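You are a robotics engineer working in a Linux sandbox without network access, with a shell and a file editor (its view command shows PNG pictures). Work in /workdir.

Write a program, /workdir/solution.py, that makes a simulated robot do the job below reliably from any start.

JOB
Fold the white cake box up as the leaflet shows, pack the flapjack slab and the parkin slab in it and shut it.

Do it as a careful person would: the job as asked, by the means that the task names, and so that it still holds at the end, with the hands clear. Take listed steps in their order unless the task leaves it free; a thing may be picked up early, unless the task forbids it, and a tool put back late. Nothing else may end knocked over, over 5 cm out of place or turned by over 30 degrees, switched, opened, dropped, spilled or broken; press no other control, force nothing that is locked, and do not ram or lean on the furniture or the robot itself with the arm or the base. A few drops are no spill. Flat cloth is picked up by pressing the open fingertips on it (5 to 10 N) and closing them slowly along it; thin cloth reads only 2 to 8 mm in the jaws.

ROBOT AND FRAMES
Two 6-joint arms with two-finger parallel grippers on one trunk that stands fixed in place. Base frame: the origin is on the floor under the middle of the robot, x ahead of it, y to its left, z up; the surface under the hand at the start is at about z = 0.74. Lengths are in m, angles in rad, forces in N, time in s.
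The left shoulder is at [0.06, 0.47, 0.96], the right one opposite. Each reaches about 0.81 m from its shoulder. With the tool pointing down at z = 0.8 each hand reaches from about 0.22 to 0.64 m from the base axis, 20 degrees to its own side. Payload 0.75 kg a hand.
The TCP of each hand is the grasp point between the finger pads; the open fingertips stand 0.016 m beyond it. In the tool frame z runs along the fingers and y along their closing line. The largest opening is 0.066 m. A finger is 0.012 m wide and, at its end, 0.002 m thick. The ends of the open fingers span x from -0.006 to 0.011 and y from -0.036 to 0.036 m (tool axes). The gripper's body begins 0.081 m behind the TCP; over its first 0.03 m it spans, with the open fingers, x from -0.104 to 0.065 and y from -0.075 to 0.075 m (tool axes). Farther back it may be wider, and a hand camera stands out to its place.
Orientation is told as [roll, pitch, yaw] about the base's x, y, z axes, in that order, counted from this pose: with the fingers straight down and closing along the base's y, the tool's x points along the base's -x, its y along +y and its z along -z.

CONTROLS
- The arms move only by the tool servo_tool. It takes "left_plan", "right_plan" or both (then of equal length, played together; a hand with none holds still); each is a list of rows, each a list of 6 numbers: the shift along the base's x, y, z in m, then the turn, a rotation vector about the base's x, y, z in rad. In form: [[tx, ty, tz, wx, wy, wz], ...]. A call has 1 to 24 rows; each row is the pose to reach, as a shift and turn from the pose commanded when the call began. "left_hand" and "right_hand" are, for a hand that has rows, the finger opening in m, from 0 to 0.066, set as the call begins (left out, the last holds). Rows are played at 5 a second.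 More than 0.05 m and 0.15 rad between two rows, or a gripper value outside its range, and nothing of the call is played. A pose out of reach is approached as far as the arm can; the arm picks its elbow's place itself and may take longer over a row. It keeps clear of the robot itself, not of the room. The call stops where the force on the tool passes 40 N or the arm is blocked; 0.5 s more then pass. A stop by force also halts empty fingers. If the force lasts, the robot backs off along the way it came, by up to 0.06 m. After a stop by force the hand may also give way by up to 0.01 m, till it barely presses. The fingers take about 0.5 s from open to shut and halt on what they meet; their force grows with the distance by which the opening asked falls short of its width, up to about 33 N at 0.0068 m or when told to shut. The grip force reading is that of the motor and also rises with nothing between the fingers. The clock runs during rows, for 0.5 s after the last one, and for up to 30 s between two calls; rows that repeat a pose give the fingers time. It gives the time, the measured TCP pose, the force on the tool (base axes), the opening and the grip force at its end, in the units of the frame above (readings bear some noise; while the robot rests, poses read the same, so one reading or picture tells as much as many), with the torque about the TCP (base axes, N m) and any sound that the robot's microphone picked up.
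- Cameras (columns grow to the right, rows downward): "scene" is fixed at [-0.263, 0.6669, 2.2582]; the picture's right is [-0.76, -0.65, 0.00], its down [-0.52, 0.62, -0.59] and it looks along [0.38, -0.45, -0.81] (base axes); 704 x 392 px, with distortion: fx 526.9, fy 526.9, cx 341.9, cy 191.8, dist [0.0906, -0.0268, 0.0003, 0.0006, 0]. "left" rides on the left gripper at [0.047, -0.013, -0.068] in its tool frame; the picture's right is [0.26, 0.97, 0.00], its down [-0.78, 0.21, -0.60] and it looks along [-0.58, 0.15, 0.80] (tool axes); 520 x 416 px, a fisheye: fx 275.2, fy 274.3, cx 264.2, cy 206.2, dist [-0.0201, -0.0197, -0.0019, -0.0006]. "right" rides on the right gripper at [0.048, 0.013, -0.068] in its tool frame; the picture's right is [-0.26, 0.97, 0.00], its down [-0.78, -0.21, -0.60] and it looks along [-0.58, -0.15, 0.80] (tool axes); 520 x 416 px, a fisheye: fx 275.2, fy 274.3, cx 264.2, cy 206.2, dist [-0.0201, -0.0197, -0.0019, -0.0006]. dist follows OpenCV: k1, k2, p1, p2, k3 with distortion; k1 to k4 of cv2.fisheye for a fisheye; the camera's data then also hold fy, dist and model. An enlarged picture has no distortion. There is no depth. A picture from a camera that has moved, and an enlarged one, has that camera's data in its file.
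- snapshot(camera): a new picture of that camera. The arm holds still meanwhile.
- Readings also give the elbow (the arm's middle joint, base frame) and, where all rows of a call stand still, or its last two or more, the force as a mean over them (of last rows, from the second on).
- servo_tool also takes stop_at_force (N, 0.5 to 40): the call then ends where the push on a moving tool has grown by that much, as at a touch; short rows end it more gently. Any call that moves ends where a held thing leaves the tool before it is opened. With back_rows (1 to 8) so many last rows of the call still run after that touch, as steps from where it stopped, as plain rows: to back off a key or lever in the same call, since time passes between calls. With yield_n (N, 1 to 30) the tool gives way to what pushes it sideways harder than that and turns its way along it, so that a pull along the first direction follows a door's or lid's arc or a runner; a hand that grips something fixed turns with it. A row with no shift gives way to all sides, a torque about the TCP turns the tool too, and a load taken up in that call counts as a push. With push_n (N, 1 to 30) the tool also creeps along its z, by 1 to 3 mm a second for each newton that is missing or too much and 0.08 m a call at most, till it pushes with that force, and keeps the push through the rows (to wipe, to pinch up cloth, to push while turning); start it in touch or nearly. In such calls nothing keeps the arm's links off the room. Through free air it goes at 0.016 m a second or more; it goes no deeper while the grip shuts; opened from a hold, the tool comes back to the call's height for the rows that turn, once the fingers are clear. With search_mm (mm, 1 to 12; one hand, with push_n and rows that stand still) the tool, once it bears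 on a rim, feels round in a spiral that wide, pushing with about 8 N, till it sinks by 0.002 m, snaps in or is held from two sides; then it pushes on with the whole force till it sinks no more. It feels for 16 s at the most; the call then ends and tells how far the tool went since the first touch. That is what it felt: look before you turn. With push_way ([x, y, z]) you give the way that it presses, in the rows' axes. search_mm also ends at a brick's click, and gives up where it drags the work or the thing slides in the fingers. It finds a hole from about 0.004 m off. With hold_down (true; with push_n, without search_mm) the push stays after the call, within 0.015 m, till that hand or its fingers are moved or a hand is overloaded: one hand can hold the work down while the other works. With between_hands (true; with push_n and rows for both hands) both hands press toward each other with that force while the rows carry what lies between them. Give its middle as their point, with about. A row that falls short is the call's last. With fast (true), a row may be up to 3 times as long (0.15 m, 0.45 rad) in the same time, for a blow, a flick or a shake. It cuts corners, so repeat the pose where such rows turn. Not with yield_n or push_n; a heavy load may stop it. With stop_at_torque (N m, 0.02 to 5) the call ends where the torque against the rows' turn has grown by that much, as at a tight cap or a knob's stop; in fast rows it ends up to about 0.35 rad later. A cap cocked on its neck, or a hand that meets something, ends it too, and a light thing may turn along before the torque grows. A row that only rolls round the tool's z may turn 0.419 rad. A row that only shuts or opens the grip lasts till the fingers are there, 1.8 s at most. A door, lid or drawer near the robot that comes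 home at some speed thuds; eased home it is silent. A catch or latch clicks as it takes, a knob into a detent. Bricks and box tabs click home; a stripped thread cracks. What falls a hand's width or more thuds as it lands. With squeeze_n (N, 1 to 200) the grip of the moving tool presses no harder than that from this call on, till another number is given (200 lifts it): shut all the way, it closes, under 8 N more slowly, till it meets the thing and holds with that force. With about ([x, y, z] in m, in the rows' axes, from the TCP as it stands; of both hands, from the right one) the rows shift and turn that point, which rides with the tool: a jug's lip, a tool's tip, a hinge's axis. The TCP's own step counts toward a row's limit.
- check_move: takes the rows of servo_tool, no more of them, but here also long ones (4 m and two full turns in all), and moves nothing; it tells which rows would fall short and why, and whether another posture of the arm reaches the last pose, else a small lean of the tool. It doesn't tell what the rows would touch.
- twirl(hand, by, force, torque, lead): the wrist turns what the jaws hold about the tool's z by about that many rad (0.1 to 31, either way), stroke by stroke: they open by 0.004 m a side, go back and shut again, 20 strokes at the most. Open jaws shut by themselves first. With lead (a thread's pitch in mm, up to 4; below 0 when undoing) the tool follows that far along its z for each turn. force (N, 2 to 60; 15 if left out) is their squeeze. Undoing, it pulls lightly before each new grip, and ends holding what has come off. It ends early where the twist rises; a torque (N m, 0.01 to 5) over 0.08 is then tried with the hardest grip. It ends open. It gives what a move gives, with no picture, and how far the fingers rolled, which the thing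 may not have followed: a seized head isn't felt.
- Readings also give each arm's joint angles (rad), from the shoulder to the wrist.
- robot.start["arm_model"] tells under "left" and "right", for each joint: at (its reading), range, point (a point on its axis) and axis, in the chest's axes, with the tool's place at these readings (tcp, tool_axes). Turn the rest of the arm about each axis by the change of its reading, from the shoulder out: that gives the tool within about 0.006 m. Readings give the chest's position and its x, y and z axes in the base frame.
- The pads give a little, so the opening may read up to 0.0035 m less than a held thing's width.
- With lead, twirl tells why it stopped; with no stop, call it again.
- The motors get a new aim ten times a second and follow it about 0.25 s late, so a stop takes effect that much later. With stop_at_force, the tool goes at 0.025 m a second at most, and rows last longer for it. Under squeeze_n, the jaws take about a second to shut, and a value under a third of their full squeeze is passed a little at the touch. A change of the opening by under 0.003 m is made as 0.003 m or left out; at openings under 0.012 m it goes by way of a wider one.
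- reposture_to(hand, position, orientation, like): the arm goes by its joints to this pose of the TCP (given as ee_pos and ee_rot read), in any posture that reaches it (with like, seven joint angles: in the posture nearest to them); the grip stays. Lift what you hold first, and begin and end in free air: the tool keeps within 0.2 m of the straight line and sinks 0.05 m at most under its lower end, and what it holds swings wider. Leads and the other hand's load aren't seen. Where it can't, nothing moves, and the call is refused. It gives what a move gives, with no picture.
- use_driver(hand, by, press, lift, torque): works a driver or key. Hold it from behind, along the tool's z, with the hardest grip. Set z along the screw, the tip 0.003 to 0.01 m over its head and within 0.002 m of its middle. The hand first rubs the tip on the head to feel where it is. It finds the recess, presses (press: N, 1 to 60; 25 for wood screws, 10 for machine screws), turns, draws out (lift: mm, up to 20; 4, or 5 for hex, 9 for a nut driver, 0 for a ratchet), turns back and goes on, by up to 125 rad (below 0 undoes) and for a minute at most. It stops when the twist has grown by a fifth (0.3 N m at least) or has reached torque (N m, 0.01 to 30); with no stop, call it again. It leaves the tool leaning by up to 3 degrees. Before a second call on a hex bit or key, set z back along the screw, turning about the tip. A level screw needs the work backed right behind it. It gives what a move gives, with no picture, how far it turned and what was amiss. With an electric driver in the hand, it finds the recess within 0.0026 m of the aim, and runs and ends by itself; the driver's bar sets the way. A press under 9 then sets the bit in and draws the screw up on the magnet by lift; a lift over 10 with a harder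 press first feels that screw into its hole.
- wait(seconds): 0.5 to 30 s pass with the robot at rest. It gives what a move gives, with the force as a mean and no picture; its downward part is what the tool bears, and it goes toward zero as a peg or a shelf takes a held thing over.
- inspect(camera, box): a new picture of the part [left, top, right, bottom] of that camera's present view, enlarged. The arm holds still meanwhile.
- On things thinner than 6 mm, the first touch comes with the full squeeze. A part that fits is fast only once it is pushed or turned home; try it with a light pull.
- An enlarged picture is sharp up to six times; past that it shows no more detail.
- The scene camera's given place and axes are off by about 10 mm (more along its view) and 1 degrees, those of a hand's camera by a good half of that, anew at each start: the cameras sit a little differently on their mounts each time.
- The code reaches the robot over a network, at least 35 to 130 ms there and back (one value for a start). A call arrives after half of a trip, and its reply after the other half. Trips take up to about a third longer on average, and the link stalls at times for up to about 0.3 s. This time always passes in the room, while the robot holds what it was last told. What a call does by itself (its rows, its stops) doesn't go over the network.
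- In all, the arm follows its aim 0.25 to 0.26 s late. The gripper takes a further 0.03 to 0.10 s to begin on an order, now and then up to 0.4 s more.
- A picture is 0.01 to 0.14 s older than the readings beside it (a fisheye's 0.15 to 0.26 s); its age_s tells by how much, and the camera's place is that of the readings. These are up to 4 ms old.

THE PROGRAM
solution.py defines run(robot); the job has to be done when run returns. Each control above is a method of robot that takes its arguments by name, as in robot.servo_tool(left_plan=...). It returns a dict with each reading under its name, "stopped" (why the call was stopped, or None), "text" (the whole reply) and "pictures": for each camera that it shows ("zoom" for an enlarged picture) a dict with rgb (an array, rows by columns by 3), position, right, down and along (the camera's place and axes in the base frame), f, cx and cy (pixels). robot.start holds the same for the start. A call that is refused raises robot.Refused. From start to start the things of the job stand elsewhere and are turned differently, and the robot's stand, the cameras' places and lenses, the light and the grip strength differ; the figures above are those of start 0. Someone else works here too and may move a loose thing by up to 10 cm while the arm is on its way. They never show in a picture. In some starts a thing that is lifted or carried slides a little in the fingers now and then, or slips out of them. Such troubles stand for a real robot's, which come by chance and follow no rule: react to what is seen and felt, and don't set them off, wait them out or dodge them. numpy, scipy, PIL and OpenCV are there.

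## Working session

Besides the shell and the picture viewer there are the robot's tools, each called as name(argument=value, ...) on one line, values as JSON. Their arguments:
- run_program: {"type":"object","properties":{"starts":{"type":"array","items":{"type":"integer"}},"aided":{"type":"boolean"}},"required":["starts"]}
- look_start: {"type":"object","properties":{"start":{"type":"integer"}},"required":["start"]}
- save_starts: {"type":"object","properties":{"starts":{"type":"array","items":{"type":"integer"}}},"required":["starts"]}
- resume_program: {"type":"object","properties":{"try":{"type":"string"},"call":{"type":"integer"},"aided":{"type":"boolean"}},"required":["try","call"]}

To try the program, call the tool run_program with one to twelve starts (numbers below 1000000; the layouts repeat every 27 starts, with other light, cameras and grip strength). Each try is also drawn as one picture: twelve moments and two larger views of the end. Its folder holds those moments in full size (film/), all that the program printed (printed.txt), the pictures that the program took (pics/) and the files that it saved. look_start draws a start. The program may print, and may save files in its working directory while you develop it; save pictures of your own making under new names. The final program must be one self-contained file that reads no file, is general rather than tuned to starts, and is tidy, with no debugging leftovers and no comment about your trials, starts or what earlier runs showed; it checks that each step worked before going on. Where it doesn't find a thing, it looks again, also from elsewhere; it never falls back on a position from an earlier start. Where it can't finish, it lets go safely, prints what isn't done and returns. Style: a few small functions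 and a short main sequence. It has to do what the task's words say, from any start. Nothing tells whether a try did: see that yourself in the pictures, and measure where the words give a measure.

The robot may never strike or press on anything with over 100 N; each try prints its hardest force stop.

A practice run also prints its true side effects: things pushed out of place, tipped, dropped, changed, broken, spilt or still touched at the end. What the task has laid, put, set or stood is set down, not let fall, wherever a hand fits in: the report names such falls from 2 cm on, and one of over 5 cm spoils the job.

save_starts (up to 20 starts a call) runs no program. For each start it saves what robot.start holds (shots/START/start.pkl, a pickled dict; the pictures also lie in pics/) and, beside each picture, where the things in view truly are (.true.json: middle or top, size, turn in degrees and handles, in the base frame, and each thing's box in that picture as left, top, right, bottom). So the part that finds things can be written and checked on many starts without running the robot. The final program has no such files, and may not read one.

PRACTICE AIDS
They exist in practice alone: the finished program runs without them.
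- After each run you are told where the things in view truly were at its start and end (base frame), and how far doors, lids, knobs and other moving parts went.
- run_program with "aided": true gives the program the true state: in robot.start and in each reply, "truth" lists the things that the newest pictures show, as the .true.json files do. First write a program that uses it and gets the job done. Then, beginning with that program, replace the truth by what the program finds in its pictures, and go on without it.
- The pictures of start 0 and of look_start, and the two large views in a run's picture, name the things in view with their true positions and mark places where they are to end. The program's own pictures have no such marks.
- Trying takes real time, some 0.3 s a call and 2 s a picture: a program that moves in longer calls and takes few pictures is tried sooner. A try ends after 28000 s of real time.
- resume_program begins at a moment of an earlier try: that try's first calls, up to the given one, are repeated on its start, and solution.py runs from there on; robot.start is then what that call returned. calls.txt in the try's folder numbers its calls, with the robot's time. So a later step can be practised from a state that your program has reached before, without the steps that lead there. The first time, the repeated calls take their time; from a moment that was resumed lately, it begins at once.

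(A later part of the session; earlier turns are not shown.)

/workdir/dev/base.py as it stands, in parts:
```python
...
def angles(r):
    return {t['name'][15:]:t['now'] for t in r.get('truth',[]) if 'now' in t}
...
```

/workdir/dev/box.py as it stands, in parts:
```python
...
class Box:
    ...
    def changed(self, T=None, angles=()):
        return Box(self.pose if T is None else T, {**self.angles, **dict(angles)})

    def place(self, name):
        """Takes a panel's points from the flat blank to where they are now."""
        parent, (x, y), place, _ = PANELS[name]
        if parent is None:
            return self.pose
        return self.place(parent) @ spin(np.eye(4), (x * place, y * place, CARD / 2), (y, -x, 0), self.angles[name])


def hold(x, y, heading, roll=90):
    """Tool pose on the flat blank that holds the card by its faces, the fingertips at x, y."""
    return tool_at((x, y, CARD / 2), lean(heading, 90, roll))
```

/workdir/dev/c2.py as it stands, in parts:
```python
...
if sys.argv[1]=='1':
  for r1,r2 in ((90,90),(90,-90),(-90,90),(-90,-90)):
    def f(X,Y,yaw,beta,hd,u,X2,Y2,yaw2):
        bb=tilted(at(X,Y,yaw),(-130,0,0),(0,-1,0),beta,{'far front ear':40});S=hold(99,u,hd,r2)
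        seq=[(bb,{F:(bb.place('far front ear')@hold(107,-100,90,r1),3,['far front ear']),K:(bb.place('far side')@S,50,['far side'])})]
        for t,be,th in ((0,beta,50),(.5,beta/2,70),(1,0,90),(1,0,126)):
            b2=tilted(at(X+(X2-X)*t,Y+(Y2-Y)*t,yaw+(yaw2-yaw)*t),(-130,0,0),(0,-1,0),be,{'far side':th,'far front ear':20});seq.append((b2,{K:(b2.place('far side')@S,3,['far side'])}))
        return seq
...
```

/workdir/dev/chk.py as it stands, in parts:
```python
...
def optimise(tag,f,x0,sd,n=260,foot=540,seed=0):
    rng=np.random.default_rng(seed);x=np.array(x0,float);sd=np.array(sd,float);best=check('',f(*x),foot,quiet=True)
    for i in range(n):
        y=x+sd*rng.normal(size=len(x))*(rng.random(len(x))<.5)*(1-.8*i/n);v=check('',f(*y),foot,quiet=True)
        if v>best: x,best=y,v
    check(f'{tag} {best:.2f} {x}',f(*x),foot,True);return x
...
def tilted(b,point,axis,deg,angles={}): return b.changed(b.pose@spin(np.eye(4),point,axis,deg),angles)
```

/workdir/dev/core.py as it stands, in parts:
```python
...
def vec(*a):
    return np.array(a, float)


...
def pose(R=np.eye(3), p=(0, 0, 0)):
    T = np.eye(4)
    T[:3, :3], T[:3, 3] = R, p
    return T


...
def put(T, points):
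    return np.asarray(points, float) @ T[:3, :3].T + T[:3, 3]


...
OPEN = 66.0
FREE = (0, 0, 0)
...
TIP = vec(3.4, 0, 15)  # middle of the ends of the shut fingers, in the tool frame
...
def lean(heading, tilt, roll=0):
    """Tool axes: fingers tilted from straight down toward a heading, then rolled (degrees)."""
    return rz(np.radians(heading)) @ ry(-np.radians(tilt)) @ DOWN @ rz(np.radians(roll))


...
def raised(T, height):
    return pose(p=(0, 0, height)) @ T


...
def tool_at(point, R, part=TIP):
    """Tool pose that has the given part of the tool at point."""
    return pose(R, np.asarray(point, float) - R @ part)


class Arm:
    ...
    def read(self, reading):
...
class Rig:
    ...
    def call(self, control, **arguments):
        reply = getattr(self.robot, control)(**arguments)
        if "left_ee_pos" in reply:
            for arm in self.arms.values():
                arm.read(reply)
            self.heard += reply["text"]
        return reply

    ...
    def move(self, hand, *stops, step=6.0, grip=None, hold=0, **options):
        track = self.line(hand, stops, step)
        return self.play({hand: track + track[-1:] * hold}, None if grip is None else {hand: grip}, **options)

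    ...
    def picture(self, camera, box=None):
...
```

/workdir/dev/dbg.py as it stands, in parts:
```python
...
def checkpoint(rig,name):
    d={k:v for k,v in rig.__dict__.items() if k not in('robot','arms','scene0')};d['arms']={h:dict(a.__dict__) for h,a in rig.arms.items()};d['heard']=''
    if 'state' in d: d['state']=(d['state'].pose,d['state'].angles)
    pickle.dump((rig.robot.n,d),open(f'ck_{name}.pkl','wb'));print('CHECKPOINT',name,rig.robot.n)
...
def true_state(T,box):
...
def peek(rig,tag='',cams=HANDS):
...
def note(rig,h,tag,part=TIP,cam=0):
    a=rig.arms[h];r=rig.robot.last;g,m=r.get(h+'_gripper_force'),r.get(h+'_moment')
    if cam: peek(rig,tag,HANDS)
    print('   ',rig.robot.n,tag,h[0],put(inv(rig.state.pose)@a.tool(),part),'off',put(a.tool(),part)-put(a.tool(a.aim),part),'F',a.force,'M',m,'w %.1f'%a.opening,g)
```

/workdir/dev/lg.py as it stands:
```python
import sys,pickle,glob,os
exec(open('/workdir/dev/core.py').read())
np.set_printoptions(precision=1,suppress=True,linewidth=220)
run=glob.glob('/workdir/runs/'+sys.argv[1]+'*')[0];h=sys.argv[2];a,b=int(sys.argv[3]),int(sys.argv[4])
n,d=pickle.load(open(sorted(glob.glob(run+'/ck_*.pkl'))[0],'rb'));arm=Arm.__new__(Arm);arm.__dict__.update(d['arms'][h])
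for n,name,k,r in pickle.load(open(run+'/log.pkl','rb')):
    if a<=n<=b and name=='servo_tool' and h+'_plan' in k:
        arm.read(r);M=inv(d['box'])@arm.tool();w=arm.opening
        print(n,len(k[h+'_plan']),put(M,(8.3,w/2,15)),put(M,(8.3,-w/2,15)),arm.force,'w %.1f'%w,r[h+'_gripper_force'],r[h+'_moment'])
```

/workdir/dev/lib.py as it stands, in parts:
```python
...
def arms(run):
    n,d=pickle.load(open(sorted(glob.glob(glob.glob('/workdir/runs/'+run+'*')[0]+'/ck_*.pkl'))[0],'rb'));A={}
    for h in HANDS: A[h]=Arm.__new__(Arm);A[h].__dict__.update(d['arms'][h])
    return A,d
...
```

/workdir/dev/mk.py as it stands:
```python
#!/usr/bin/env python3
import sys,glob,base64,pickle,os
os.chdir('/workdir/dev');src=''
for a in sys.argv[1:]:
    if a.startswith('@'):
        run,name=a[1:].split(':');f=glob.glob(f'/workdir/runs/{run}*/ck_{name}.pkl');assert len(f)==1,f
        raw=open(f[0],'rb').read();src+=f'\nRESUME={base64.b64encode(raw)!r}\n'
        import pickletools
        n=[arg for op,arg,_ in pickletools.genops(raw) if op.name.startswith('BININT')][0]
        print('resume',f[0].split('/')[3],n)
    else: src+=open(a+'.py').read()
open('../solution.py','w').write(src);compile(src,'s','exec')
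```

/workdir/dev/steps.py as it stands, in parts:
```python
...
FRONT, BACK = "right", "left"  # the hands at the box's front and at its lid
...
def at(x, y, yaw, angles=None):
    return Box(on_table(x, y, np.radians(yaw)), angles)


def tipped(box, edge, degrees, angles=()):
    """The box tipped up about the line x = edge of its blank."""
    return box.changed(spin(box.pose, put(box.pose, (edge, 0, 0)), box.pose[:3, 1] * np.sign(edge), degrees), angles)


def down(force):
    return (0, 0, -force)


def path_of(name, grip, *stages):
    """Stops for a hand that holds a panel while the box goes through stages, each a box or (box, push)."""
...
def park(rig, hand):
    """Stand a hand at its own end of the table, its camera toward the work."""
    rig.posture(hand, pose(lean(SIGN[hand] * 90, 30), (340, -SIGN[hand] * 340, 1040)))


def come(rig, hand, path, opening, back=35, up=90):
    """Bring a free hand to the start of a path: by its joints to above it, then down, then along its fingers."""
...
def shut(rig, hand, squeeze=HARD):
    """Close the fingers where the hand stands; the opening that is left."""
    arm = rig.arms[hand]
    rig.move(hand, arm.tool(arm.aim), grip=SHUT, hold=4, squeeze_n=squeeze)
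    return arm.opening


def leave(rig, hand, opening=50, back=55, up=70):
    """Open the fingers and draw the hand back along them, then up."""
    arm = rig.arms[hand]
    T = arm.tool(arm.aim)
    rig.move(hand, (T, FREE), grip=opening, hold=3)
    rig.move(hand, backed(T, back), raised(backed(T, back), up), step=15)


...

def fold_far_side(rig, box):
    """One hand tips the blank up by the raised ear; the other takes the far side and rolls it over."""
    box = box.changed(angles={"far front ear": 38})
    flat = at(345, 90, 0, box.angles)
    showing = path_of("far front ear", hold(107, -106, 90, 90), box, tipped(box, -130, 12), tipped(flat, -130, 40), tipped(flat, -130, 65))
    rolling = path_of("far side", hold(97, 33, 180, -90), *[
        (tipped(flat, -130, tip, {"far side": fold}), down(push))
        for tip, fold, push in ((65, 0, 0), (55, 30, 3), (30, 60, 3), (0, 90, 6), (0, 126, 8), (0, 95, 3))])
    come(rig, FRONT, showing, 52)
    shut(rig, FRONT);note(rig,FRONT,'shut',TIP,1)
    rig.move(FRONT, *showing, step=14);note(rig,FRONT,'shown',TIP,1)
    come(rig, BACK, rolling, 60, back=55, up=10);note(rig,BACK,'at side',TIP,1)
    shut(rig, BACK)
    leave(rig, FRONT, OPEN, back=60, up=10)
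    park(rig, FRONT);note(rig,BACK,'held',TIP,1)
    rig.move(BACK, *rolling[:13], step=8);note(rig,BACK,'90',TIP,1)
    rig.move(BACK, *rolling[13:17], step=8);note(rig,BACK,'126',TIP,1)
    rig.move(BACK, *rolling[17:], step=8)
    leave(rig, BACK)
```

resume_program(try="024_start11", call=59, aided=true)

```text
start 11: the program ran to its end; ended at 180 s after 46 calls; force stops 0; side effects: none; picture: runs/025_start11/film.png
truly, at the start (base frame, m): white cake box middle [0.336, 0.004, 0.741], turned 1.0 degrees; flapjack slab middle [0.413, -0.319, 0.75], turned -60.0 degrees; white cake box inside top [0.336, 0.006, 0.743], turned 1.0 degrees; parkin slab middle [0.545, 0.309, 0.75], turned 88.0 degrees; white cake box back wall middle [0.333, 0.105, 0.741], turned to -0.0 degrees (shut 90.0, open 0.0); white cake box lid middle [0.331, 0.2, 0.741], turned to 0.0 degrees (shut 90.0, open 0.0); white cake box left back ear middle [0.228, 0.102, 0.741], turned to 0.0 degrees (shut 90.0, open 0.0); white cake box right back ear middle [0.439, 0.107, 0.741], turned to 0.0 degrees (shut 90.0, open 0.0); white cake box left lid wing middle [0.236, 0.201, 0.741], turned to 0.0 degrees (shut 90.0, open 0.0); white cake box right lid wing middle [0.427, 0.206, 0.741], turned to 0.0 degrees (shut 90.0, open 0.0); white cake box lid flap middle [0.329, 0.291, 0.741], turned to 0.0 degrees (shut 90.0, open 0.0); white cake box left side middle [0.23, 0.002, 0.741], turned to -0.0 degrees (shut 90.0, open 0.0); white cake box right side middle [0.441, 0.007, 0.741], turned to -0.0 degrees (shut 90.0, open 0.0); white cake box left front ear middle [0.232, -0.101, 0.741], turned to -0.0 degrees (shut 90.0, open 0.0); white cake box front wall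 middle [0.338, -0.097, 0.741], turned to -0.0 degrees (shut 90.0, open 0.0); white cake box wall top middle [0.338, -0.124, 0.741], turned to -0.0 degrees (shut 90.0, open 0.0)
truly, at the end (base frame, m): white cake box middle [0.341, 0.088, 0.742], turned 0.0 degrees; flapjack slab middle [0.413, -0.319, 0.75], turned -60.0 degrees; white cake box inside top [0.341, 0.09, 0.743], turned 0.0 degrees; parkin slab middle [0.545, 0.309, 0.75], turned 88.0 degrees; white cake box lid flap middle [0.343, 0.375, 0.741], turned to -0.0 degrees (shut 90.0, open 0.0); white cake box lid middle [0.342, 0.284, 0.741], turned to 0.0 degrees (shut 90.0, open 0.0); white cake box left lid wing middle [0.247, 0.288, 0.742], turned to 0.1 degrees (shut 90.0, open 0.0); white cake box right lid wing middle [0.438, 0.287, 0.742], turned to 0.0 degrees (shut 90.0, open 0.0); white cake box right back ear middle [0.435, 0.188, 0.763], turned to -1.4 degrees (shut 90.0, open 0.0); white cake box back wall middle [0.342, 0.189, 0.742], turned to -0.0 degrees (shut 90.0, open 0.0); white cake box left back ear middle [0.236, 0.189, 0.743], turned to 1.3 degrees (shut 90.0, open 0.0); white cake box right side middle [0.433, 0.088, 0.763], turned to 63.7 degrees (shut 90.0, open 0.0); white cake box inner wall middle [0.34, -0.067, 0.742], turned to 1.1 degrees (shut 90.0, open 0.0); white cake box left side middle [0.236, 0.089, 0.742], turned to 1.2 degrees (shut 90.0, open 0.0); white cake box wall top middle [0.34, -0.04, 0.742], turned to 0.4 degrees (shut 90.0, open 0.0); white cake box right front ear middle [0.427, -0.014, 0.766], turned to 13.7 degrees (shut 90.0, open 0.0)
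truly, parts that move: white cake box back wall turns from 90 (shut) to 0 (open) degrees: -0 at the start, -0.6 to 0.9 on the way, -0 at the end; white cake box lid turns from 90 (shut) to 0 (open) degrees: 0 at the start, -0.2 to 0.1 on the way, 0 at the end; white cake box left back ear turns from 90 (shut) to 0 (open) degrees: 0 at the start, 0 to 1.3 on the way, 1.3 at the end; white cake box right back ear turns from 90 (shut) to 0 (open) degrees: 0 at the start, -1.4 to 0.7 on the way, -1.4 at the end; white cake box left lid wing turns from 90 (shut) to 0 (open) degrees: 0 at the start, 0 to 0.1 on the way, 0.1 at the end; white cake box right lid wing turns from 90 (shut) to 0 (open) degrees: 0 at the start, 0 to 0 on the way, 0 at the end; white cake box lid flap turns from 90 (shut) to 0 (open) degrees: 0 at the start, 0 to 0 on the way, -0 at the end; white cake box left side turns from 90 (shut) to 0 (open) degrees: -0 at the start, -0 to 2.9 on the way, 1.2 at the end
63 start | R=1 Rf=22 | [336.6 -55.6   0. ] [0.  0.  3.4]
71 shut | Rf=38 | [335.5 -52.6   0. ] [0.  0.  3.7]
    71 shut r [ 106.2 -101.4   22.7] off [-0.4  0.4  0.5] F [-2.1 -0.6  0. ] M [-0.05, 0.02, -0.05] w 1.8 33.0
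75 shown | R=4 Rf=35 | [274.1  90.2 115.5] [ -3.3 -61.3  -2.2]
    75 shown r [ 102.7 -102.5   23. ] off [ 2.2 -1.8 -4.2] F [ 2.   3.7 -1.6] M [-0.01, 0.16, 0.09] w 1.8 33.2
85 at side | R=4 Rf=35 | [273.8  89.7 115.9] [ -3.7 -61.4  -2.3]
    85 at side l [96.4 33.1 14. ] off [0. 0. 0.] F [-0.5  0.5 -1.5] M [-0.01, -0.05, -0.05] w 60.0 0.1
91 held | Rf=24 | [270.3  89.4 118.2] [  0.1 -65.4   0.4]
    91 held l [97.3 33.8  0.9] off [0.1 0.1 0.9] F [-0.3  0.6  0.2] M [-0.06, -0.07, 0.01] w 1.8 32.6
95 90 | R=88 Rf=24 L=1 | [339.7  86.8   0. ] [0.  0.  0.1]
    95 90 l [82.2 33.6 16.6] off [-4.7 -2.4 -0.4] F [-5.9  5.1 10.4] M [0.32, 0.26, 0.01] w 1.9 33.3
98 126 | R=125 Rf=6 Rb=-1 front=-3 inner=2 L=1 Lb=1 | [342.2  86.7   0. ] [0.  0.  0.5]
    98 126 l [72.9 33.7 14.4] off [-2.5 -2.   0.4] F [-0.5 -1.7  9.5] M [0.06, 0.08, 0.06] w 1.8 32.7
105 far | R=64 Rf=14 Rb=-1 front=-3? inner=1 L=1 Lb=1 | [341.1  88.    0. ] [ 0.   0.  -0.4]
CHECKPOINT far 105
```

```bash
cd /workdir/dev; cat > e17.py <<'E'
@guarded
def run(rig):
    b=rig.state
    H=b.pose@tool_at((-45,-35,3),lean(90,35));come(rig,FRONT,[raised(H,10)],0,back=0,up=60);rig.move(FRONT,H,(H,down(22)),step=4)
    R=b.pose[:3,:3]@lean(-90,25)
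    def P(a,u=34,z=-2): return tool_at(put(b.changed(angles={'far side':a}).place('far side'),(81.5+u,20,z)),R)
    def N(a,f): return -f*(b.pose[:3,:3]@vec(np.sin(np.radians(a)),0,-np.cos(np.radians(a))))
    come(rig,BACK,[P(50,34,-14)],0,back=0,up=70)
    for top,wait in ((100,0),(100,20),(125,0),(125,20),(140,0),(155,0),(172,0),(172,20)):
        A=np.r_[np.arange(70,top,12),top]
        rig.move(BACK,*[(P(a),N(a,min(12,(a-60)/4))) for a in A],step=6,hold=1)
        if wait: rig.call('wait',seconds=wait)
        rig.picture(FRONT);s=true_state(rig.robot.last['truth'],b);print(top,wait,'held %.1f'%s.angles['far side'],rig.arms[BACK].force,end=' ')
        rig.move(BACK,*[(P(a,34,-3),N(a,min(8,max(a-90,0)/6))) for a in A[::-1][1:]],(P(55,34,-12),FREE),step=9,hold=1)
        rig.picture(FRONT);s=true_state(rig.robot.last['truth'],b);print('free %.1f'%s.angles['far side'],s.pose[:2,3])
    rig.call('wait',seconds=30);peek(rig,'later')
E
./mk.py core see box track steps dbg @025:far e17
```

```text
resume 025_start11 105
```

resume_program(try="025_start11", call=105, aided=true)

```text
start 11: the program ran to its end; ended at 350 s after 54 calls; force stops 0; side effects: bake box is still touched; picture: runs/026_start11/film.png
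truly, at the start (base frame, m): white cake box middle [0.336, 0.004, 0.741], turned 1.0 degrees; flapjack slab middle [0.413, -0.319, 0.75], turned -60.0 degrees; white cake box inside top [0.336, 0.006, 0.743], turned 1.0 degrees; parkin slab middle [0.545, 0.309, 0.75], turned 88.0 degrees; white cake box back wall middle [0.333, 0.105, 0.741], turned to -0.0 degrees (shut 90.0, open 0.0); white cake box lid middle [0.331, 0.2, 0.741], turned to 0.0 degrees (shut 90.0, open 0.0); white cake box left back ear middle [0.228, 0.102, 0.741], turned to 0.0 degrees (shut 90.0, open 0.0); white cake box right back ear middle [0.439, 0.107, 0.741], turned to 0.0 degrees (shut 90.0, open 0.0); white cake box left lid wing middle [0.236, 0.201, 0.741], turned to 0.0 degrees (shut 90.0, open 0.0); white cake box right lid wing middle [0.427, 0.206, 0.741], turned to 0.0 degrees (shut 90.0, open 0.0); white cake box lid flap middle [0.329, 0.291, 0.741], turned to 0.0 degrees (shut 90.0, open 0.0); white cake box left side middle [0.23, 0.002, 0.741], turned to -0.0 degrees (shut 90.0, open 0.0); white cake box right side middle [0.441, 0.007, 0.741], turned to -0.0 degrees (shut 90.0, open 0.0); white cake box left front ear middle [0.232, -0.101, 0.741], turned to -0.0 degrees (shut 90.0, open 0.0); white cake box front wall middle [0.338, -0.097, 0.741], turned to -0.0 degrees (shut 90.0, open 0.0); white cake box wall top middle [0.338, -0.124, 0.741], turned to -0.0 degrees (shut 90.0, open 0.0)
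truly, at the end (base frame, m): white cake box middle [0.333, 0.095, 0.741], turned 4.0 degrees; flapjack slab middle [0.413, -0.319, 0.75], turned -60.0 degrees; white cake box inside top [0.333, 0.097, 0.743], turned 4.0 degrees; parkin slab middle [0.545, 0.309, 0.75], turned 88.0 degrees; white cake box right side middle [0.416, 0.1, 0.766], turned to 87.7 degrees (shut 90.0, open 0.0); white cake box left side middle [0.228, 0.088, 0.742], turned to 1.2 degrees (shut 90.0, open 0.0); white cake box front wall middle [0.34, -0.005, 0.742], turned to 0.0 degrees (shut 90.0, open 0.0); white cake box left front ear middle [0.234, -0.014, 0.742], turned to 0.2 degrees (shut 90.0, open 0.0); white cake box right back ear middle [0.416, 0.2, 0.765], turned to -13.7 degrees (shut 90.0, open 0.0); white cake box wall top middle [0.341, -0.033, 0.742], turned to -0.3 degrees (shut 90.0, open 0.0); white cake box right front ear middle [0.425, -0.002, 0.765], turned to -5.2 degrees (shut 90.0, open 0.0); white cake box inner wall middle [0.343, -0.06, 0.742], turned to 0.6 degrees (shut 90.0, open 0.0); white cake box back wall middle [0.327, 0.196, 0.742], turned to 0.0 degrees (shut 90.0, open 0.0); white cake box left back ear middle [0.222, 0.188, 0.743], turned to 1.2 degrees (shut 90.0, open 0.0); white cake box right lid wing middle [0.416, 0.3, 0.742], turned to 0.0 degrees (shut 90.0, open 0.0); white cake box lid middle [0.321, 0.291, 0.742], turned to -0.0 degrees (shut 90.0, open 0.0)
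truly, parts that move: white cake box back wall turns from 90 (shut) to 0 (open) degrees: -0 at the start, -0.6 to 1.2 on the way, 0 at the end; white cake box lid turns from 90 (shut) to 0 (open) degrees: 0 at the start, -0.2 to 0.1 on the way, -0 at the end; white cake box left back ear turns from 90 (shut) to 0 (open) degrees: 0 at the start, 0 to 1.3 on the way, 1.2 at the end; white cake box right back ear turns from 90 (shut) to 0 (open) degrees: 0 at the start, -28.6 to 1 on the way, -13.7 at the end; white cake box left lid wing turns from 90 (shut) to 0 (open) degrees: 0 at the start, 0 to 0.1 on the way, 0.1 at the end; white cake box right lid wing turns from 90 (shut) to 0 (open) degrees: 0 at the start, 0 to 0 on the way, 0 at the end; white cake box lid flap turns from 90 (shut) to 0 (open) degrees: 0 at the start, 0 to 0 on the way, 0 at the end; white cake box left side turns from 90 (shut) to 0 (open) degrees: -0 at the start, -0 to 2.9 on the way, 1.2 at the end
100 0 held 105.0 [13.  -3.2 -1.3] free 74.6 [340.8  90.7]
100 20 held 110.8 [ 5.2  1.9 -1.5] free 73.5 [338.8  91.9]
125 0 held 115.3 [14.4 -5.1  1.5] free 70.3 [337.7  92.9]
125 20 held 134.7 [6.  0.7 2. ] free 79.5 [334.9  94.4]
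140 0 held 118.1 [10.5 -3.3  6.8] free 79.6 [334.   94.3]
155 0 held 137.9 [ 8.7 -1.  13.5] free 80.7 [333.3  94.8]
172 0 held 140.7 [ 8.  -0.5 17.2] free 82.2 [333.2  94.8]
172 20 held 146.9 [ 3.7  1.5 21.9] free 87.7 [332.9  94.8]
159 later | R=88 Rf=-5 Rb=-14 inner=1? L=1 Lb=1 | [333.4  95.    0. ] [0.  0.  3.6]
```

```bash
cd /workdir/dev; sed -i 's/(1,0,126)/(1,0,120),(1,0,139)/g; s/for r1,r2 in ((90,90),(90,-90),(-90,90),(-90,-90)):/for r1,r2 in ((90,-90),(-90,-90)):/; s/.far side.:92/"far side":84/' c2.py; (time python3 c2.py 1) 2>&1 | head -8 & python3 c2.py 2; wait
```

```text
far 90 -90 1.25 [  69.   71. -180.   41.   76.] Ltable=19@5
    left [ 51.  23.  77.  14.  92. -40.] [ 62.  41. 106. -85.  42.  45.]
    right [ 73.   8. 132.  33. -42.  -6.] [ 73.   8. 132.  33. -42.  -6.]
far -90 -90 1.07 [  94.   51. -175.   55.   51.] Rj5=21@0 Lreach=44@0 Ltable=18@5 Lcard=15@5back wall
    left [ 35.  40.  62.  27. 107. -52.] [ 61.  41. 107. -92.  38.  50.]
    right [  59.   16.  118.    6.  -21. -152.] [  59.   16.  118.    6.  -21. -152.]

real	0m10.627s
near 90 -90 0.95 [ 257.   54.   43. -147.   26.   -0.  -47. -147.] Lroom=15@1j2 Rtable=19@6 Rplate=43@1 Rcard=11@6far side
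    left [35. 43. 89. 48. 42. 92.] [ 32.  55.  75.  54.  81. 113.]
    right [ 90.  34.  84. -51.  72.  22.] [ 35.  51.  83.  26.  90. -65.]
near -90 -90 0.93 [ 246.   61.   44. -150.   25.   -0.  -55. -108.] Lroom=15@1j2 Lcard=15@0far back ear Rroom=16@6j2 Rtable=19@6 Rplate=43@4 Rcard=11@6far side
    left [ 36.  43.  87.  42.  44. -82.] [ 33.  55.  73.  52.  83. -65.]
    right [ 91.  33.  84. -49.  72.  20.] [ 38.  54.  76.  27.  92. -62.]
```

```bash
cd /workdir/dev; python3 - <<'E'
s=open('steps.py').read()
i=s.index('def fold_far_side')
s=s[:i]+'''def roll_side(rig, helper, hand, showing, rolling):
    """The helper tips the blank up; the other hand takes the side that then sticks up and rolls it over till it sets."""
    come(rig, helper, showing, 52)
    shut(rig, helper);note(rig,helper,'shut',TIP,1)
    rig.move(helper, *showing, step=14)
    come(rig, hand, rolling, 60, back=50, up=10);note(rig,hand,'at side',TIP,1)
    shut(rig, hand)
    leave(rig, helper, OPEN, back=60, up=10)
    park(rig, helper)
    rig.move(hand, *rolling[:13], step=8);note(rig,hand,'90',TIP,1)
    rig.move(hand, *rolling[13:-4], step=8)
    rig.call("wait", seconds=12);note(rig,hand,'top',TIP,1)
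    rig.move(hand, *rolling[-4:], step=8)
    leave(rig, hand)
    park(rig, hand)


def fold_far_side(rig, box):
    box = box.changed(angles={"far front ear": 38})
    flat = at(345, 80, 0, box.angles)
    showing = path_of("far front ear", hold(107, -106, 90, 90), box, tipped(box, -130, 12), tipped(flat, -130, 40), tipped(flat, -130, 70))
    rolling = path_of("far side", hold(98, 38, 180, -90), *[
        (tipped(flat, -130, tip, {"far side": fold}), down(push))
        for tip, fold, push in ((68, 0, 0), (55, 30, 3), (30, 60, 3), (0, 90, 6), (0, 115, 7), (0, 139, 8), (0, 88, 2))])
    roll_side(rig, FRONT, BACK, showing, rolling)


def fold_near_side(rig, box):
    showing = path_of("far side", hold(99, 26, -147, 90), box, tipped(box, 118, 12), tipped(at(257, 54, 0, box.angles), 118, 45))
    rolling = path_of("near side", hold(-98, -42, 0, -90), *[
        (tipped(at(x, y, 0, box.angles), 118, tip, {"near side": fold}), down(push))
        for x, y, tip, fold, push in ((257, 54, 43, 0, 0), (275, 35, 36, 35, 3), (320, -30, 18, 65, 3), (365, -110, 0, 90, 6),
                                      (365, -110, 0, 115, 7), (365, -110, 0, 139, 8), (365, -110, 0, 88, 2))])
    roll_side(rig, BACK, FRONT, showing, rolling)
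'''
open('steps.py','w').write(s)
E
cat > e16.py <<'E'
@guarded
def run(rig):
    park(rig,BACK);b=peek(rig,'start')
    fold_far_side(rig,b);b=peek(rig,'far');checkpoint(rig,'far')
    fold_near_side(rig,b);b=peek(rig,'near');checkpoint(rig,'near')
E
./mk.py core see box track steps dbg @024:ear e16
```

```text
resume 024_start11 59
```

resume_program(try="024_start11", call=59, aided=true)

```text
start 11: the program ran to its end; ended at 263 s after 73 calls; force stops 0; side effects: none; picture: runs/027_start11/film.png
truly, at the start (base frame, m): white cake box middle [0.336, 0.004, 0.741], turned 1.0 degrees; flapjack slab middle [0.413, -0.319, 0.75], turned -60.0 degrees; white cake box inside top [0.336, 0.006, 0.743], turned 1.0 degrees; parkin slab middle [0.545, 0.309, 0.75], turned 88.0 degrees; white cake box back wall middle [0.333, 0.105, 0.741], turned to -0.0 degrees (shut 90.0, open 0.0); white cake box lid middle [0.331, 0.2, 0.741], turned to 0.0 degrees (shut 90.0, open 0.0); white cake box left back ear middle [0.228, 0.102, 0.741], turned to 0.0 degrees (shut 90.0, open 0.0); white cake box right back ear middle [0.439, 0.107, 0.741], turned to 0.0 degrees (shut 90.0, open 0.0); white cake box left lid wing middle [0.236, 0.201, 0.741], turned to 0.0 degrees (shut 90.0, open 0.0); white cake box right lid wing middle [0.427, 0.206, 0.741], turned to 0.0 degrees (shut 90.0, open 0.0); white cake box lid flap middle [0.329, 0.291, 0.741], turned to 0.0 degrees (shut 90.0, open 0.0); white cake box left side middle [0.23, 0.002, 0.741], turned to -0.0 degrees (shut 90.0, open 0.0); white cake box right side middle [0.441, 0.007, 0.741], turned to -0.0 degrees (shut 90.0, open 0.0); white cake box left front ear middle [0.232,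 -0.101, 0.741], turned to -0.0 degrees (shut 90.0, open 0.0); white cake box front wall middle [0.338, -0.097, 0.741], turned to -0.0 degrees (shut 90.0, open 0.0); white cake box wall top middle [0.338, -0.124, 0.741], turned to -0.0 degrees (shut 90.0, open 0.0)
truly, at the end (base frame, m): white cake box middle [0.267, 0.055, 0.742], turned 0.0 degrees; flapjack slab middle [0.413, -0.319, 0.75], turned -60.0 degrees; white cake box inside top [0.267, 0.056, 0.743], turned 0.0 degrees; parkin slab middle [0.545, 0.309, 0.75], turned 88.0 degrees; white cake box lid flap middle [0.268, 0.342, 0.741], turned to -0.0 degrees (shut 90.0, open 0.0); white cake box right lid wing middle [0.363, 0.254, 0.742], turned to 0.0 degrees (shut 90.0, open 0.0); white cake box lid middle [0.268, 0.251, 0.741], turned to 0.2 degrees (shut 90.0, open 0.0); white cake box right back ear middle [0.362, 0.154, 0.762], turned to -1.0 degrees (shut 90.0, open 0.0); white cake box left lid wing middle [0.173, 0.254, 0.742], turned to 0.7 degrees (shut 90.0, open 0.0); white cake box back wall middle [0.268, 0.155, 0.742], turned to -0.3 degrees (shut 90.0, open 0.0); white cake box inner wall middle [0.267, -0.101, 0.742], turned to 0.8 degrees (shut 90.0, open 0.0); white cake box left back ear middle [0.162, 0.155, 0.742], turned to -0.2 degrees (shut 90.0, open 0.0); white cake box right side middle [0.361, 0.054, 0.762], turned to 59.6 degrees (shut 90.0, open 0.0); white cake box right front ear middle [0.36, -0.048, 0.763], turned to 2.4 degrees (shut 90.0, open 0.0); white cake box wall top middle [0.267, -0.074, 0.742], turned to 0.3 degrees (shut 90.0, open 0.0); white cake box front wall middle [0.267, -0.046, 0.742], turned to 0.1 degrees (shut 90.0, open 0.0)
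truly, parts that move: white cake box back wall turns from 90 (shut) to 0 (open) degrees: -0 at the start, -1.2 to 0.2 on the way, -0.3 at the end; white cake box lid turns from 90 (shut) to 0 (open) degrees: 0 at the start, -0.6 to 0.2 on the way, 0.2 at the end; white cake box left back ear turns from 90 (shut) to 0 (open) degrees: 0 at the start, -0.3 to 1.3 on the way, -0.2 at the end; white cake box right back ear turns from 90 (shut) to 0 (open) degrees: 0 at the start, -6.5 to 0.6 on the way, -1 at the end; white cake box left lid wing turns from 90 (shut) to 0 (open) degrees: 0 at the start, 0 to 0.7 on the way, 0.7 at the end; white cake box right lid wing turns from 90 (shut) to 0 (open) degrees: 0 at the start, 0 to 0 on the way, 0 at the end; white cake box lid flap turns from 90 (shut) to 0 (open) degrees: 0 at the start, 0 to 0 on the way, -0 at the end; white cake box left side turns from 90 (shut) to 0 (open) degrees: -0 at the start, -0 to 2.9 on the way, 0.8 at the end
63 start | R=1 Rf=22 | [336.6 -55.6   0. ] [0.  0.  3.4]
70 shut | Rf=37 | [336.3 -52.8   0. ] [0.  0.  3.5]
    70 shut r [ 106.3 -102.    22.5] off [0.5 0.3 0.4] F [ 0.8 -0.3 -0.3] M [0.14, 0.05, 0.08] w 1.8 33.1
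80 at side | R=4 Rf=33 | [260.2  81.5 120.8] [ -4.4 -66.2  -2.8]
    80 at side l [99.9 35.7  4.2] off [0. 0. 0.] F [ 3.1 -2.1  0.4] M [0.02, 0.06, -0.04] w 60.0 0.0
88 90 | R=88 Rf=24 L=1 | [338.7  80.8   0. ] [ 0.   0.  -0.5]
    88 90 l [82.5 35.9 19.2] off [-5.  -2.1  1.2] F [-8.2  6.3 12.1] M [0.01, 0.21, -0.06] w 1.9 33.2
92 top | R=139 Rf=-7 Rb=-6 L=1 Lb=1 | [341.8  79.5   0. ] [0.  0.  0.1]
    92 top l [68.1 35.5 12.8] off [-4.2 -3.   0.4] F [ 0.8 -2.7 10.3] M [0.11, -0.14, 0.04] w 1.8 32.3
98 far | R=83 Rf=2 L=1 Lb=1 | [341.7  80.    0. ] [ 0.   0.  -0.3]
CHECKPOINT far 98
104 shut | R=82 Rf=2 L=1 Lb=1 | [341.9  79.9   0. ] [ 0.   0.  -0.1]
    104 shut l [84.5 25.5 19.2] off [ 0.2 -0.1  0.2] F [ 0.8 -0.8 -0.1] M [-0.33, -0.06, 0.04] w 1.8 33.4
114 at side | R=39 Rf=2 back=-1 | [266.2  54.9  26.5] [ 0.3  1.1 -0.2]
    114 at side r [-50.2 -41.3 120.2] off [ 0.2  1.2 -1. ] F [-0.3  2.5  0.2] M [-0.02, 0.04, 0.01] w 60.0 0.0
122 90 | R=60 Rf=2 | [267.4  54.5   0. ] [ 0.   0.  -0.2]
    122 90 r [  13.8 -208.4   14.7] off [-2.9 -2.  -3.3] F [-0.6  0.   1.2] M [-0.01, -0.05, -0.01] w 0.0 25.6
126 top | R=60 Rf=2 | [267.4  54.5   0. ] [ 0.   0.  -0.2]
    126 top r [  30.8 -210.3    2.8] off [ 1.6 -3.9 -9.6] F [-3.6 -1.2  1.1] M [-0.03, -0.09, -0.03] w 0.0 26.5
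132 near | R=60 Rf=2 | [267.4  54.5   0. ] [ 0.   0.  -0.2]
CHECKPOINT near 132
```

```bash
cd /workdir/dev; ls ../runs/027_start11/film ../runs/027_start11/pics | tr '\n' ' '; grep -n "" ../runs/027_start11/calls.txt | sed -n 100,118p | cut -c1-110; python3 lg.py 027 left 104 106
```

```text
../runs/027_start11/film: 00_116s.png 01_117s.png 02_125s.png 03_144s.png 04_153s.png 05_163s.png 06_183s.png 07_196s.png 08_209s.png 09_234s.png 10_254s.png 11_263s.png  ../runs/027_start11/pics: 081_right.json 081_right.png 082_scene.json 082_scene.png 084_left.json 084_left.png 085_right.json 085_right.png 092_left.json 092_left.png 093_right.json 093_right.png 104_left.json 104_left.png 105_right.json 105_right.png 114_left.json 114_left.png 115_right.json 115_right.png 119_left.json 119_left.png 120_right.json 120_right.png 125_left.json 125_left.png 126_right.json 126_right.png 132_left.json 132_left.png 133_right.json 133_right.png 143_left.json 143_left.png 144_right.json 144_right.png 153_left.json 153_left.png 154_right.json 154_right.png 158_left.json 158_left.png 159_right.json 159_right.png 164_left.json 164_left.png 165_right.json 165_right.png 100:100 198.7 s servo_tool
101:101 200.9 s servo_tool
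102:102 202.9 s servo_tool
103:103 203.0 s snapshot
104:104 203.2 s snapshot
105:105 206.4 s servo_tool
106:106 208.9 s reposture_to
107:107 210.3 s servo_tool
108:108 212.9 s servo_tool
109:109 214.3 s servo_tool
110:110 215.7 s servo_tool
111:111 217.1 s servo_tool
112:112 218.5 s servo_tool
113:113 218.6 s snapshot
114:114 218.7 s snapshot
115:115 220.7 s servo_tool
116:116 222.6 s servo_tool
117:117 224.4 s servo_tool
118:118 228.9 s reposture_to
105 13 [31.1 71.6 39.2] [32.3 71.5 37.8] [-5.2  2.6  2.6] w 1.8 33.4 [-0.01, -0.24, -0.06]
```

View /workdir/runs/027_start11/film.png

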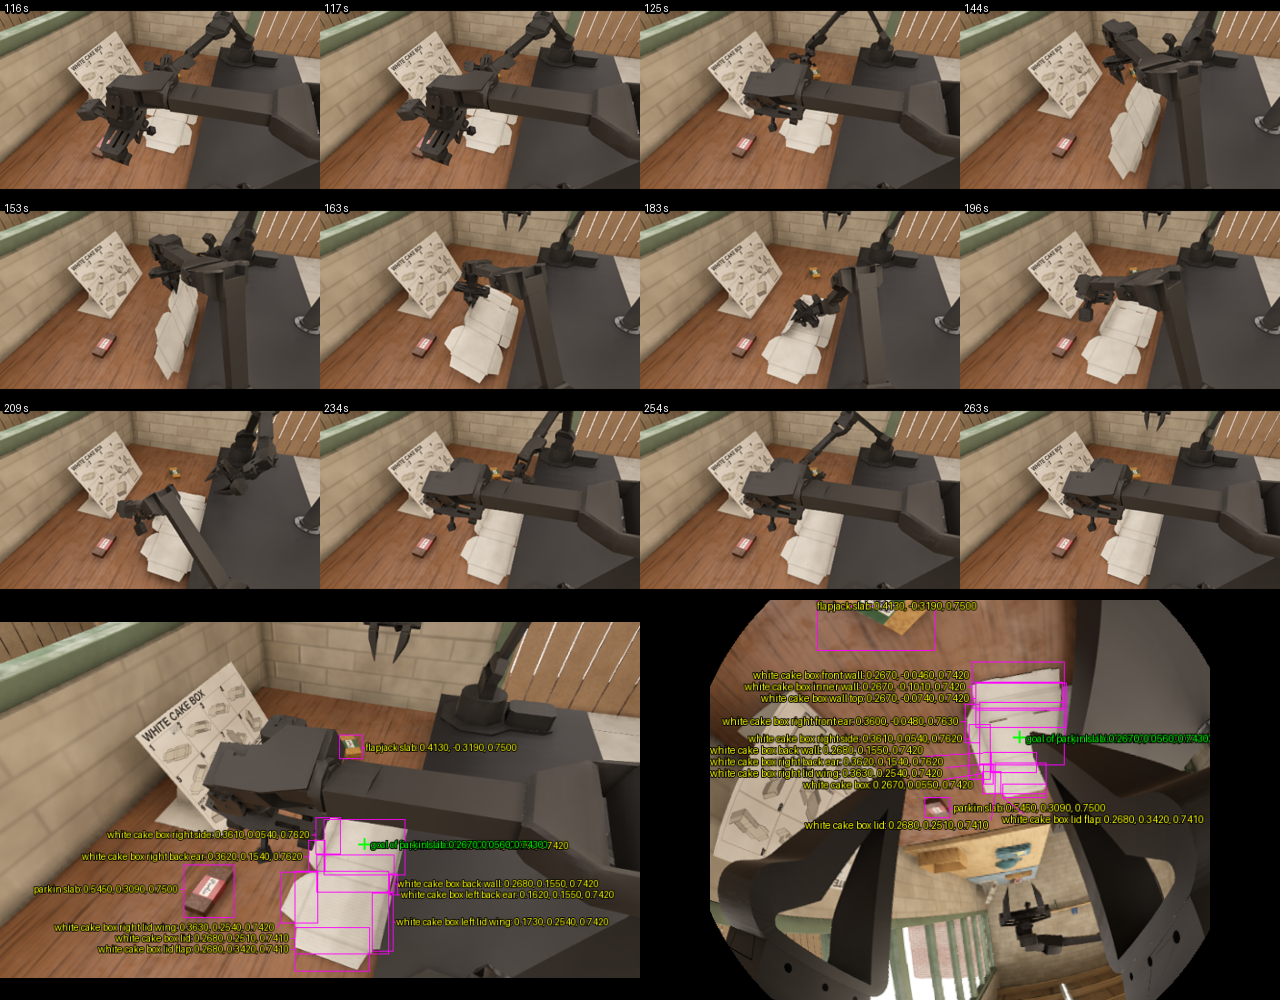

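```bash
cd /workdir/dev; python3 - <<'E'
s=open('steps.py').read()
s=s.replace("box, tipped(box, 118, 12), tipped(at(257, 54, 0, box.angles), 118, 45))","box, tipped(at(325, 70, 0, box.angles), 118, 45), tipped(at(257, 54, 0, box.angles), 118, 50))")
open('steps.py','w').write(s)
E
cat > e16.py <<'E'
@guarded
def run(rig):
    b=rig.state
    fold_near_side(rig,b);b=peek(rig,'near');checkpoint(rig,'near')
E
./mk.py core see box track steps dbg @027:far e16
```

```text
resume 027_start11 98
```

resume_program(try="027_start11", call=98, aided=true)

```text
start 11: the program ran to its end; ended at 264 s after 36 calls; force stops 0; side effects: bake box left side is still touched; bake box left front ear is still touched; picture: runs/028_start11/film.png
truly, at the start (base frame, m): white cake box middle [0.336, 0.004, 0.741], turned 1.0 degrees; flapjack slab middle [0.413, -0.319, 0.75], turned -60.0 degrees; white cake box inside top [0.336, 0.006, 0.743], turned 1.0 degrees; parkin slab middle [0.545, 0.309, 0.75], turned 88.0 degrees; white cake box back wall middle [0.333, 0.105, 0.741], turned to -0.0 degrees (shut 90.0, open 0.0); white cake box lid middle [0.331, 0.2, 0.741], turned to 0.0 degrees (shut 90.0, open 0.0); white cake box left back ear middle [0.228, 0.102, 0.741], turned to 0.0 degrees (shut 90.0, open 0.0); white cake box right back ear middle [0.439, 0.107, 0.741], turned to 0.0 degrees (shut 90.0, open 0.0); white cake box left lid wing middle [0.236, 0.201, 0.741], turned to 0.0 degrees (shut 90.0, open 0.0); white cake box right lid wing middle [0.427, 0.206, 0.741], turned to 0.0 degrees (shut 90.0, open 0.0); white cake box lid flap middle [0.329, 0.291, 0.741], turned to 0.0 degrees (shut 90.0, open 0.0); white cake box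 left side middle [0.23, 0.002, 0.741], turned to -0.0 degrees (shut 90.0, open 0.0); white cake box right side middle [0.441, 0.007, 0.741], turned to -0.0 degrees (shut 90.0, open 0.0); white cake box left front ear middle [0.232, -0.101, 0.741], turned to -0.0 degrees (shut 90.0, open 0.0); white cake box front wall middle [0.338, -0.097, 0.741], turned to -0.0 degrees (shut 90.0, open 0.0); white cake box wall top middle [0.338, -0.124, 0.741], turned to -0.0 degrees (shut 90.0, open 0.0)
truly, at the end (base frame, m): white cake box middle [0.283, 0.058, 0.788], turned -2.0 degrees; flapjack slab middle [0.413, -0.319, 0.75], turned -60.0 degrees; white cake box inside top [0.283, 0.059, 0.789], turned -2.0 degrees; parkin slab middle [0.545, 0.309, 0.75], turned 88.0 degrees; white cake box lid flap middle [0.29, 0.345, 0.788], turned to -0.0 degrees (shut 90.0, open 0.0); white cake box left lid wing middle [0.201, 0.259, 0.825], turned to 0.2 degrees (shut 90.0, open 0.0); white cake box lid middle [0.288, 0.254, 0.788], turned to -0.1 degrees (shut 90.0, open 0.0); white cake box right lid wing middle [0.376, 0.255, 0.75], turned to 0.1 degrees (shut 90.0, open 0.0); white cake box left back ear middle [0.189, 0.16, 0.83], turned to 1.2 degrees (shut 90.0, open 0.0); white cake box back wall middle [0.285, 0.158, 0.788], turned to 0.2 degrees (shut 90.0, open 0.0); white cake box right back ear middle [0.378, 0.155, 0.771], turned to -1.0 degrees (shut 90.0, open 0.0); white cake box inner wall middle [0.278, -0.097, 0.785], turned to -0.2 degrees (shut 90.0, open 0.0); white cake box wall top middle [0.279, -0.07, 0.786], turned to -0.5 degrees (shut 90.0, open 0.0); white cake box left side middle [0.186, 0.06, 0.83], turned to 1.2 degrees (shut 90.0, open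 0.0); white cake box right side middle [0.375, 0.055, 0.772], turned to 66.2 degrees (shut 90.0, open 0.0); white cake box front wall middle [0.28, -0.043, 0.787], turned to -1.8 degrees (shut 90.0, open 0.0)
truly, parts that move: white cake box back wall turns from 90 (shut) to 0 (open) degrees: -0 at the start, -1.1 to 0.2 on the way, 0.2 at the end; white cake box lid turns from 90 (shut) to 0 (open) degrees: 0 at the start, -0.6 to 0.1 on the way, -0.1 at the end; white cake box left back ear turns from 90 (shut) to 0 (open) degrees: 0 at the start, 0 to 1.3 on the way, 1.2 at the end; white cake box right back ear turns from 90 (shut) to 0 (open) degrees: 0 at the start, -6.5 to 0.6 on the way, -1 at the end; white cake box left lid wing turns from 90 (shut) to 0 (open) degrees: 0 at the start, 0 to 0.2 on the way, 0.2 at the end; white cake box right lid wing turns from 90 (shut) to 0 (open) degrees: 0 at the start, 0 to 0.1 on the way, 0.1 at the end; white cake box lid flap turns from 90 (shut) to 0 (open) degrees: 0 at the start, 0 to 0 on the way, -0 at the end; white cake box left side turns from 90 (shut) to 0 (open) degrees: -0 at the start, -0 to 2.9 on the way, 1.2 at the end
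109 shut | R=82 Rf=2 L=1 Lb=1 | [339.3  80.3   0. ] [ 0.   0.  -0.4]
    109 shut l [84.3 25.  19.5] off [-1.8 -1.   0.7] F [-1.1 -0.1  0.8] M [0.0, -0.05, 0.14] w 1.8 33.0
116 at side | R=54 Rf=2 L=1 Lb=1 | [280.5  58.5  59.5] [-1.8 19.8 -1.3]
    116 at side r [-87.4 -50.5  61.2] off [0. 0. 0.] F [ 0.6  1.1 -0.4] M [-0.07, -0.02, 0.04] w 60.0 0.0
124 90 | R=66 Rf=2 front=-2 L=1 Lf=1 Lb=1? | [281.6  57.4  46.4] [ 0.3 23.4 -1.5]
    124 90 r [  18.6 -211.4  -25.7] off [-0.7 -2.1 -2.5] F [1.1 0.7 1.9] M [-0.05, -0.03, 0.0] w 0.0 25.7
128 top | R=66 Rf=2 front=-2 L=1 Lf=1 Lb=1? | [281.6  57.6  46.3] [ 0.3 23.3 -1.5]
    128 top r [  38.5 -213.8  -29.4] off [ 3.7 -4.8 -8. ] F [-3.  -1.4  1.1] M [-0.06, -0.08, -0.04] w 0.0 25.9
134 near | R=66 Rf=2? front=-2 L=1 Lf=1? Lb=1 | [282.3  57.6  46.2] [ 0.3 23.3 -1.4]
CHECKPOINT near 134
```

```bash
cd /workdir/dev; cat > c4.py <<'E'
exec(open('/workdir/dev/chk.py').read())
H,G,ear,sg=(F,K,'near front ear',1) if sys.argv[1]=='1' else (K,F,'near back ear',-1)
for r1,r2 in ((90,90),(90,-90),(-90,90),(-90,-90)):
    def f(Y0,e,hd1,X,Y,beta,hd,u,Y2):
        A={'far side':83,ear:e};E=hold(-107,-106*sg,hd1*sg,r1);S=hold(-98,u*sg,hd*sg,r2)
        b0=at(350,Y0*sg,0,A);b1=tilted(at(350,(Y0+Y)/2*sg,0),(118,0,0),(0,1,0),beta*.6,A)
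        bb=tilted(at(X,Y*sg,0),(118,0,0),(0,1,0),beta,A)
        seq=[(b0,{H:(b0.place(ear)@E,50,[ear])}),(b1,{H:(b1.place(ear)@E,3,[ear])}),(bb,{H:(bb.place(ear)@E,3,[ear]),G:(bb.place('near side')@S,50,['near side'])})]
        for t,be,th in ((0,beta,30),(.5,beta/2,60),(1,0,90),(1,0,120),(1,0,139)):
            b2=tilted(at(X+(350-X)*t,(Y+(Y2-Y)*t)*sg,0),(118,0,0),(0,1,0),be,{**A,ear:15,'near side':th});seq.append((b2,{G:(b2.place('near side')@S,3,['near side'])}))
        return seq
    optimise(f'near {r1} {r2}',f,(0,40,90,320,30,42,-10,40,80),(25,3,8,15,25,4,6,6,25),300)
E
python3 c4.py 1 > /tmp/o1 & python3 c4.py 2; wait; cat /tmp/o1
```

```text
near 90 90 0.48 [-11.  49. 104. 266. 126.  65.  -3.  51. 168.] Lreach=33@2 Lroom=8@2j5 Lplate=23@0 Rroom=9@2j6 Rtable=18@7 Rplate=29@5 Rcard=12@7far side
    left [ 45.  28. 126. -97. -39. -34.] [ 41.  54.  58. -98. -97.  52.]
    right [ 62.  -3. 119. -26.  52. 165.] [ 32.  46.  94.  26.  83. 109.]
near 90 -90 0.80 [-91.  59. 112. 270.  70.  39.  -0.  20. 237.] Lplate=54@0 Rtable=19@7 Rplate=30@5 Rcard=13@7far side
    left [  36.   25.  127. -123.  -46.  -18.] [  46.   39.   84. -116.  -88.   29.]
    right [ 91.  22. 112. -59.  65.  37.] [ 29.  45.  97.  22.  84. -72.]
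near -90 90 0.79 [-203.   46.  114.  264.   51.   72.    0.   46.  286.] Lroom=16@2j2 Lplate=51@0 Rtable=19@7 Rplate=30@5 Rcard=13@7far side
    left [  7.  29. 136.  55.  57. -50.] [ 33.  54.  70.  90. 110.  45.]
    right [ 63.  14.  93. -17.  66. 159.] [ 19.  41. 106.  15.  81. 101.]
near -90 -90 0.81 [-142.   55.  121.  302.    4.   38.    0.   40.  187.] Rtable=19@7 Rplate=30@5 Rcard=13@7far side
    left [ 24.  29. 126.  51.  58. -26.] [36. 42. 89. 64. 98. 17.]
    right [ 87.  29. 100. -60.  65.  31.] [ 33.  47.  92.  24.  85. -69.]
near 90 90 0.81 [-58.  56. 121. 302.   9.  38.  -0.  41. 184.] Ltable=19@7 Lplate=30@5 Lcard=13@7far side
    left [ 87.  28. 102. -60.  65.  32.] [ 33.  47.  92.  24.  85. -69.]
    right [ 37.  33. 116.  55.  56. -15.] [37. 42. 87. 63. 98. 19.]
near 90 -90 0.78 [-180.   45.  112.  289.   44.   70.    0.   50.  320.] Rroom=16@2j2 Rplate=48@0 Lroom=16@2j6 Ltable=19@7 Lplate=30@5 Lcard=13@7far side
    left [ 62.  15.  92. -19.  65. 159.] [ 14.  40. 108.  11.  79.  97.]
    right [ 12.  28. 137.  61.  55. -52.] [ 32.  54.  68.  87. 109.  45.]
near -90 90 0.80 [-101.   57.  112.  275.   36.   39.    0.   35.  189.] Rplate=51@0 Ltable=19@7 Lplate=30@5 Lcard=13@7far side
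    left [ 90.  24. 107. -59.  66.  35.] [ 33.  47.  92.  24.  85. -69.]
    right [  33.   25.  129. -122.  -47.  -23.] [  42.   36.   92. -116.  -88.   23.]
near -90 -90 -0.00 [-118.   42.   80.  283.   95.   71.   -0.   51.  194.] Rplate=0@0 Ltable=19@7 Lplate=30@5 Lcard=13@7far side
    left [ 58.   7. 102. -18.  61. 155.] [ 30.  45.  96.  22.  84. 108.]
    right [  35.   25.  156.  -41.  -50. -100.] [  37.   40.   72. -111.  -83.   55.]
```

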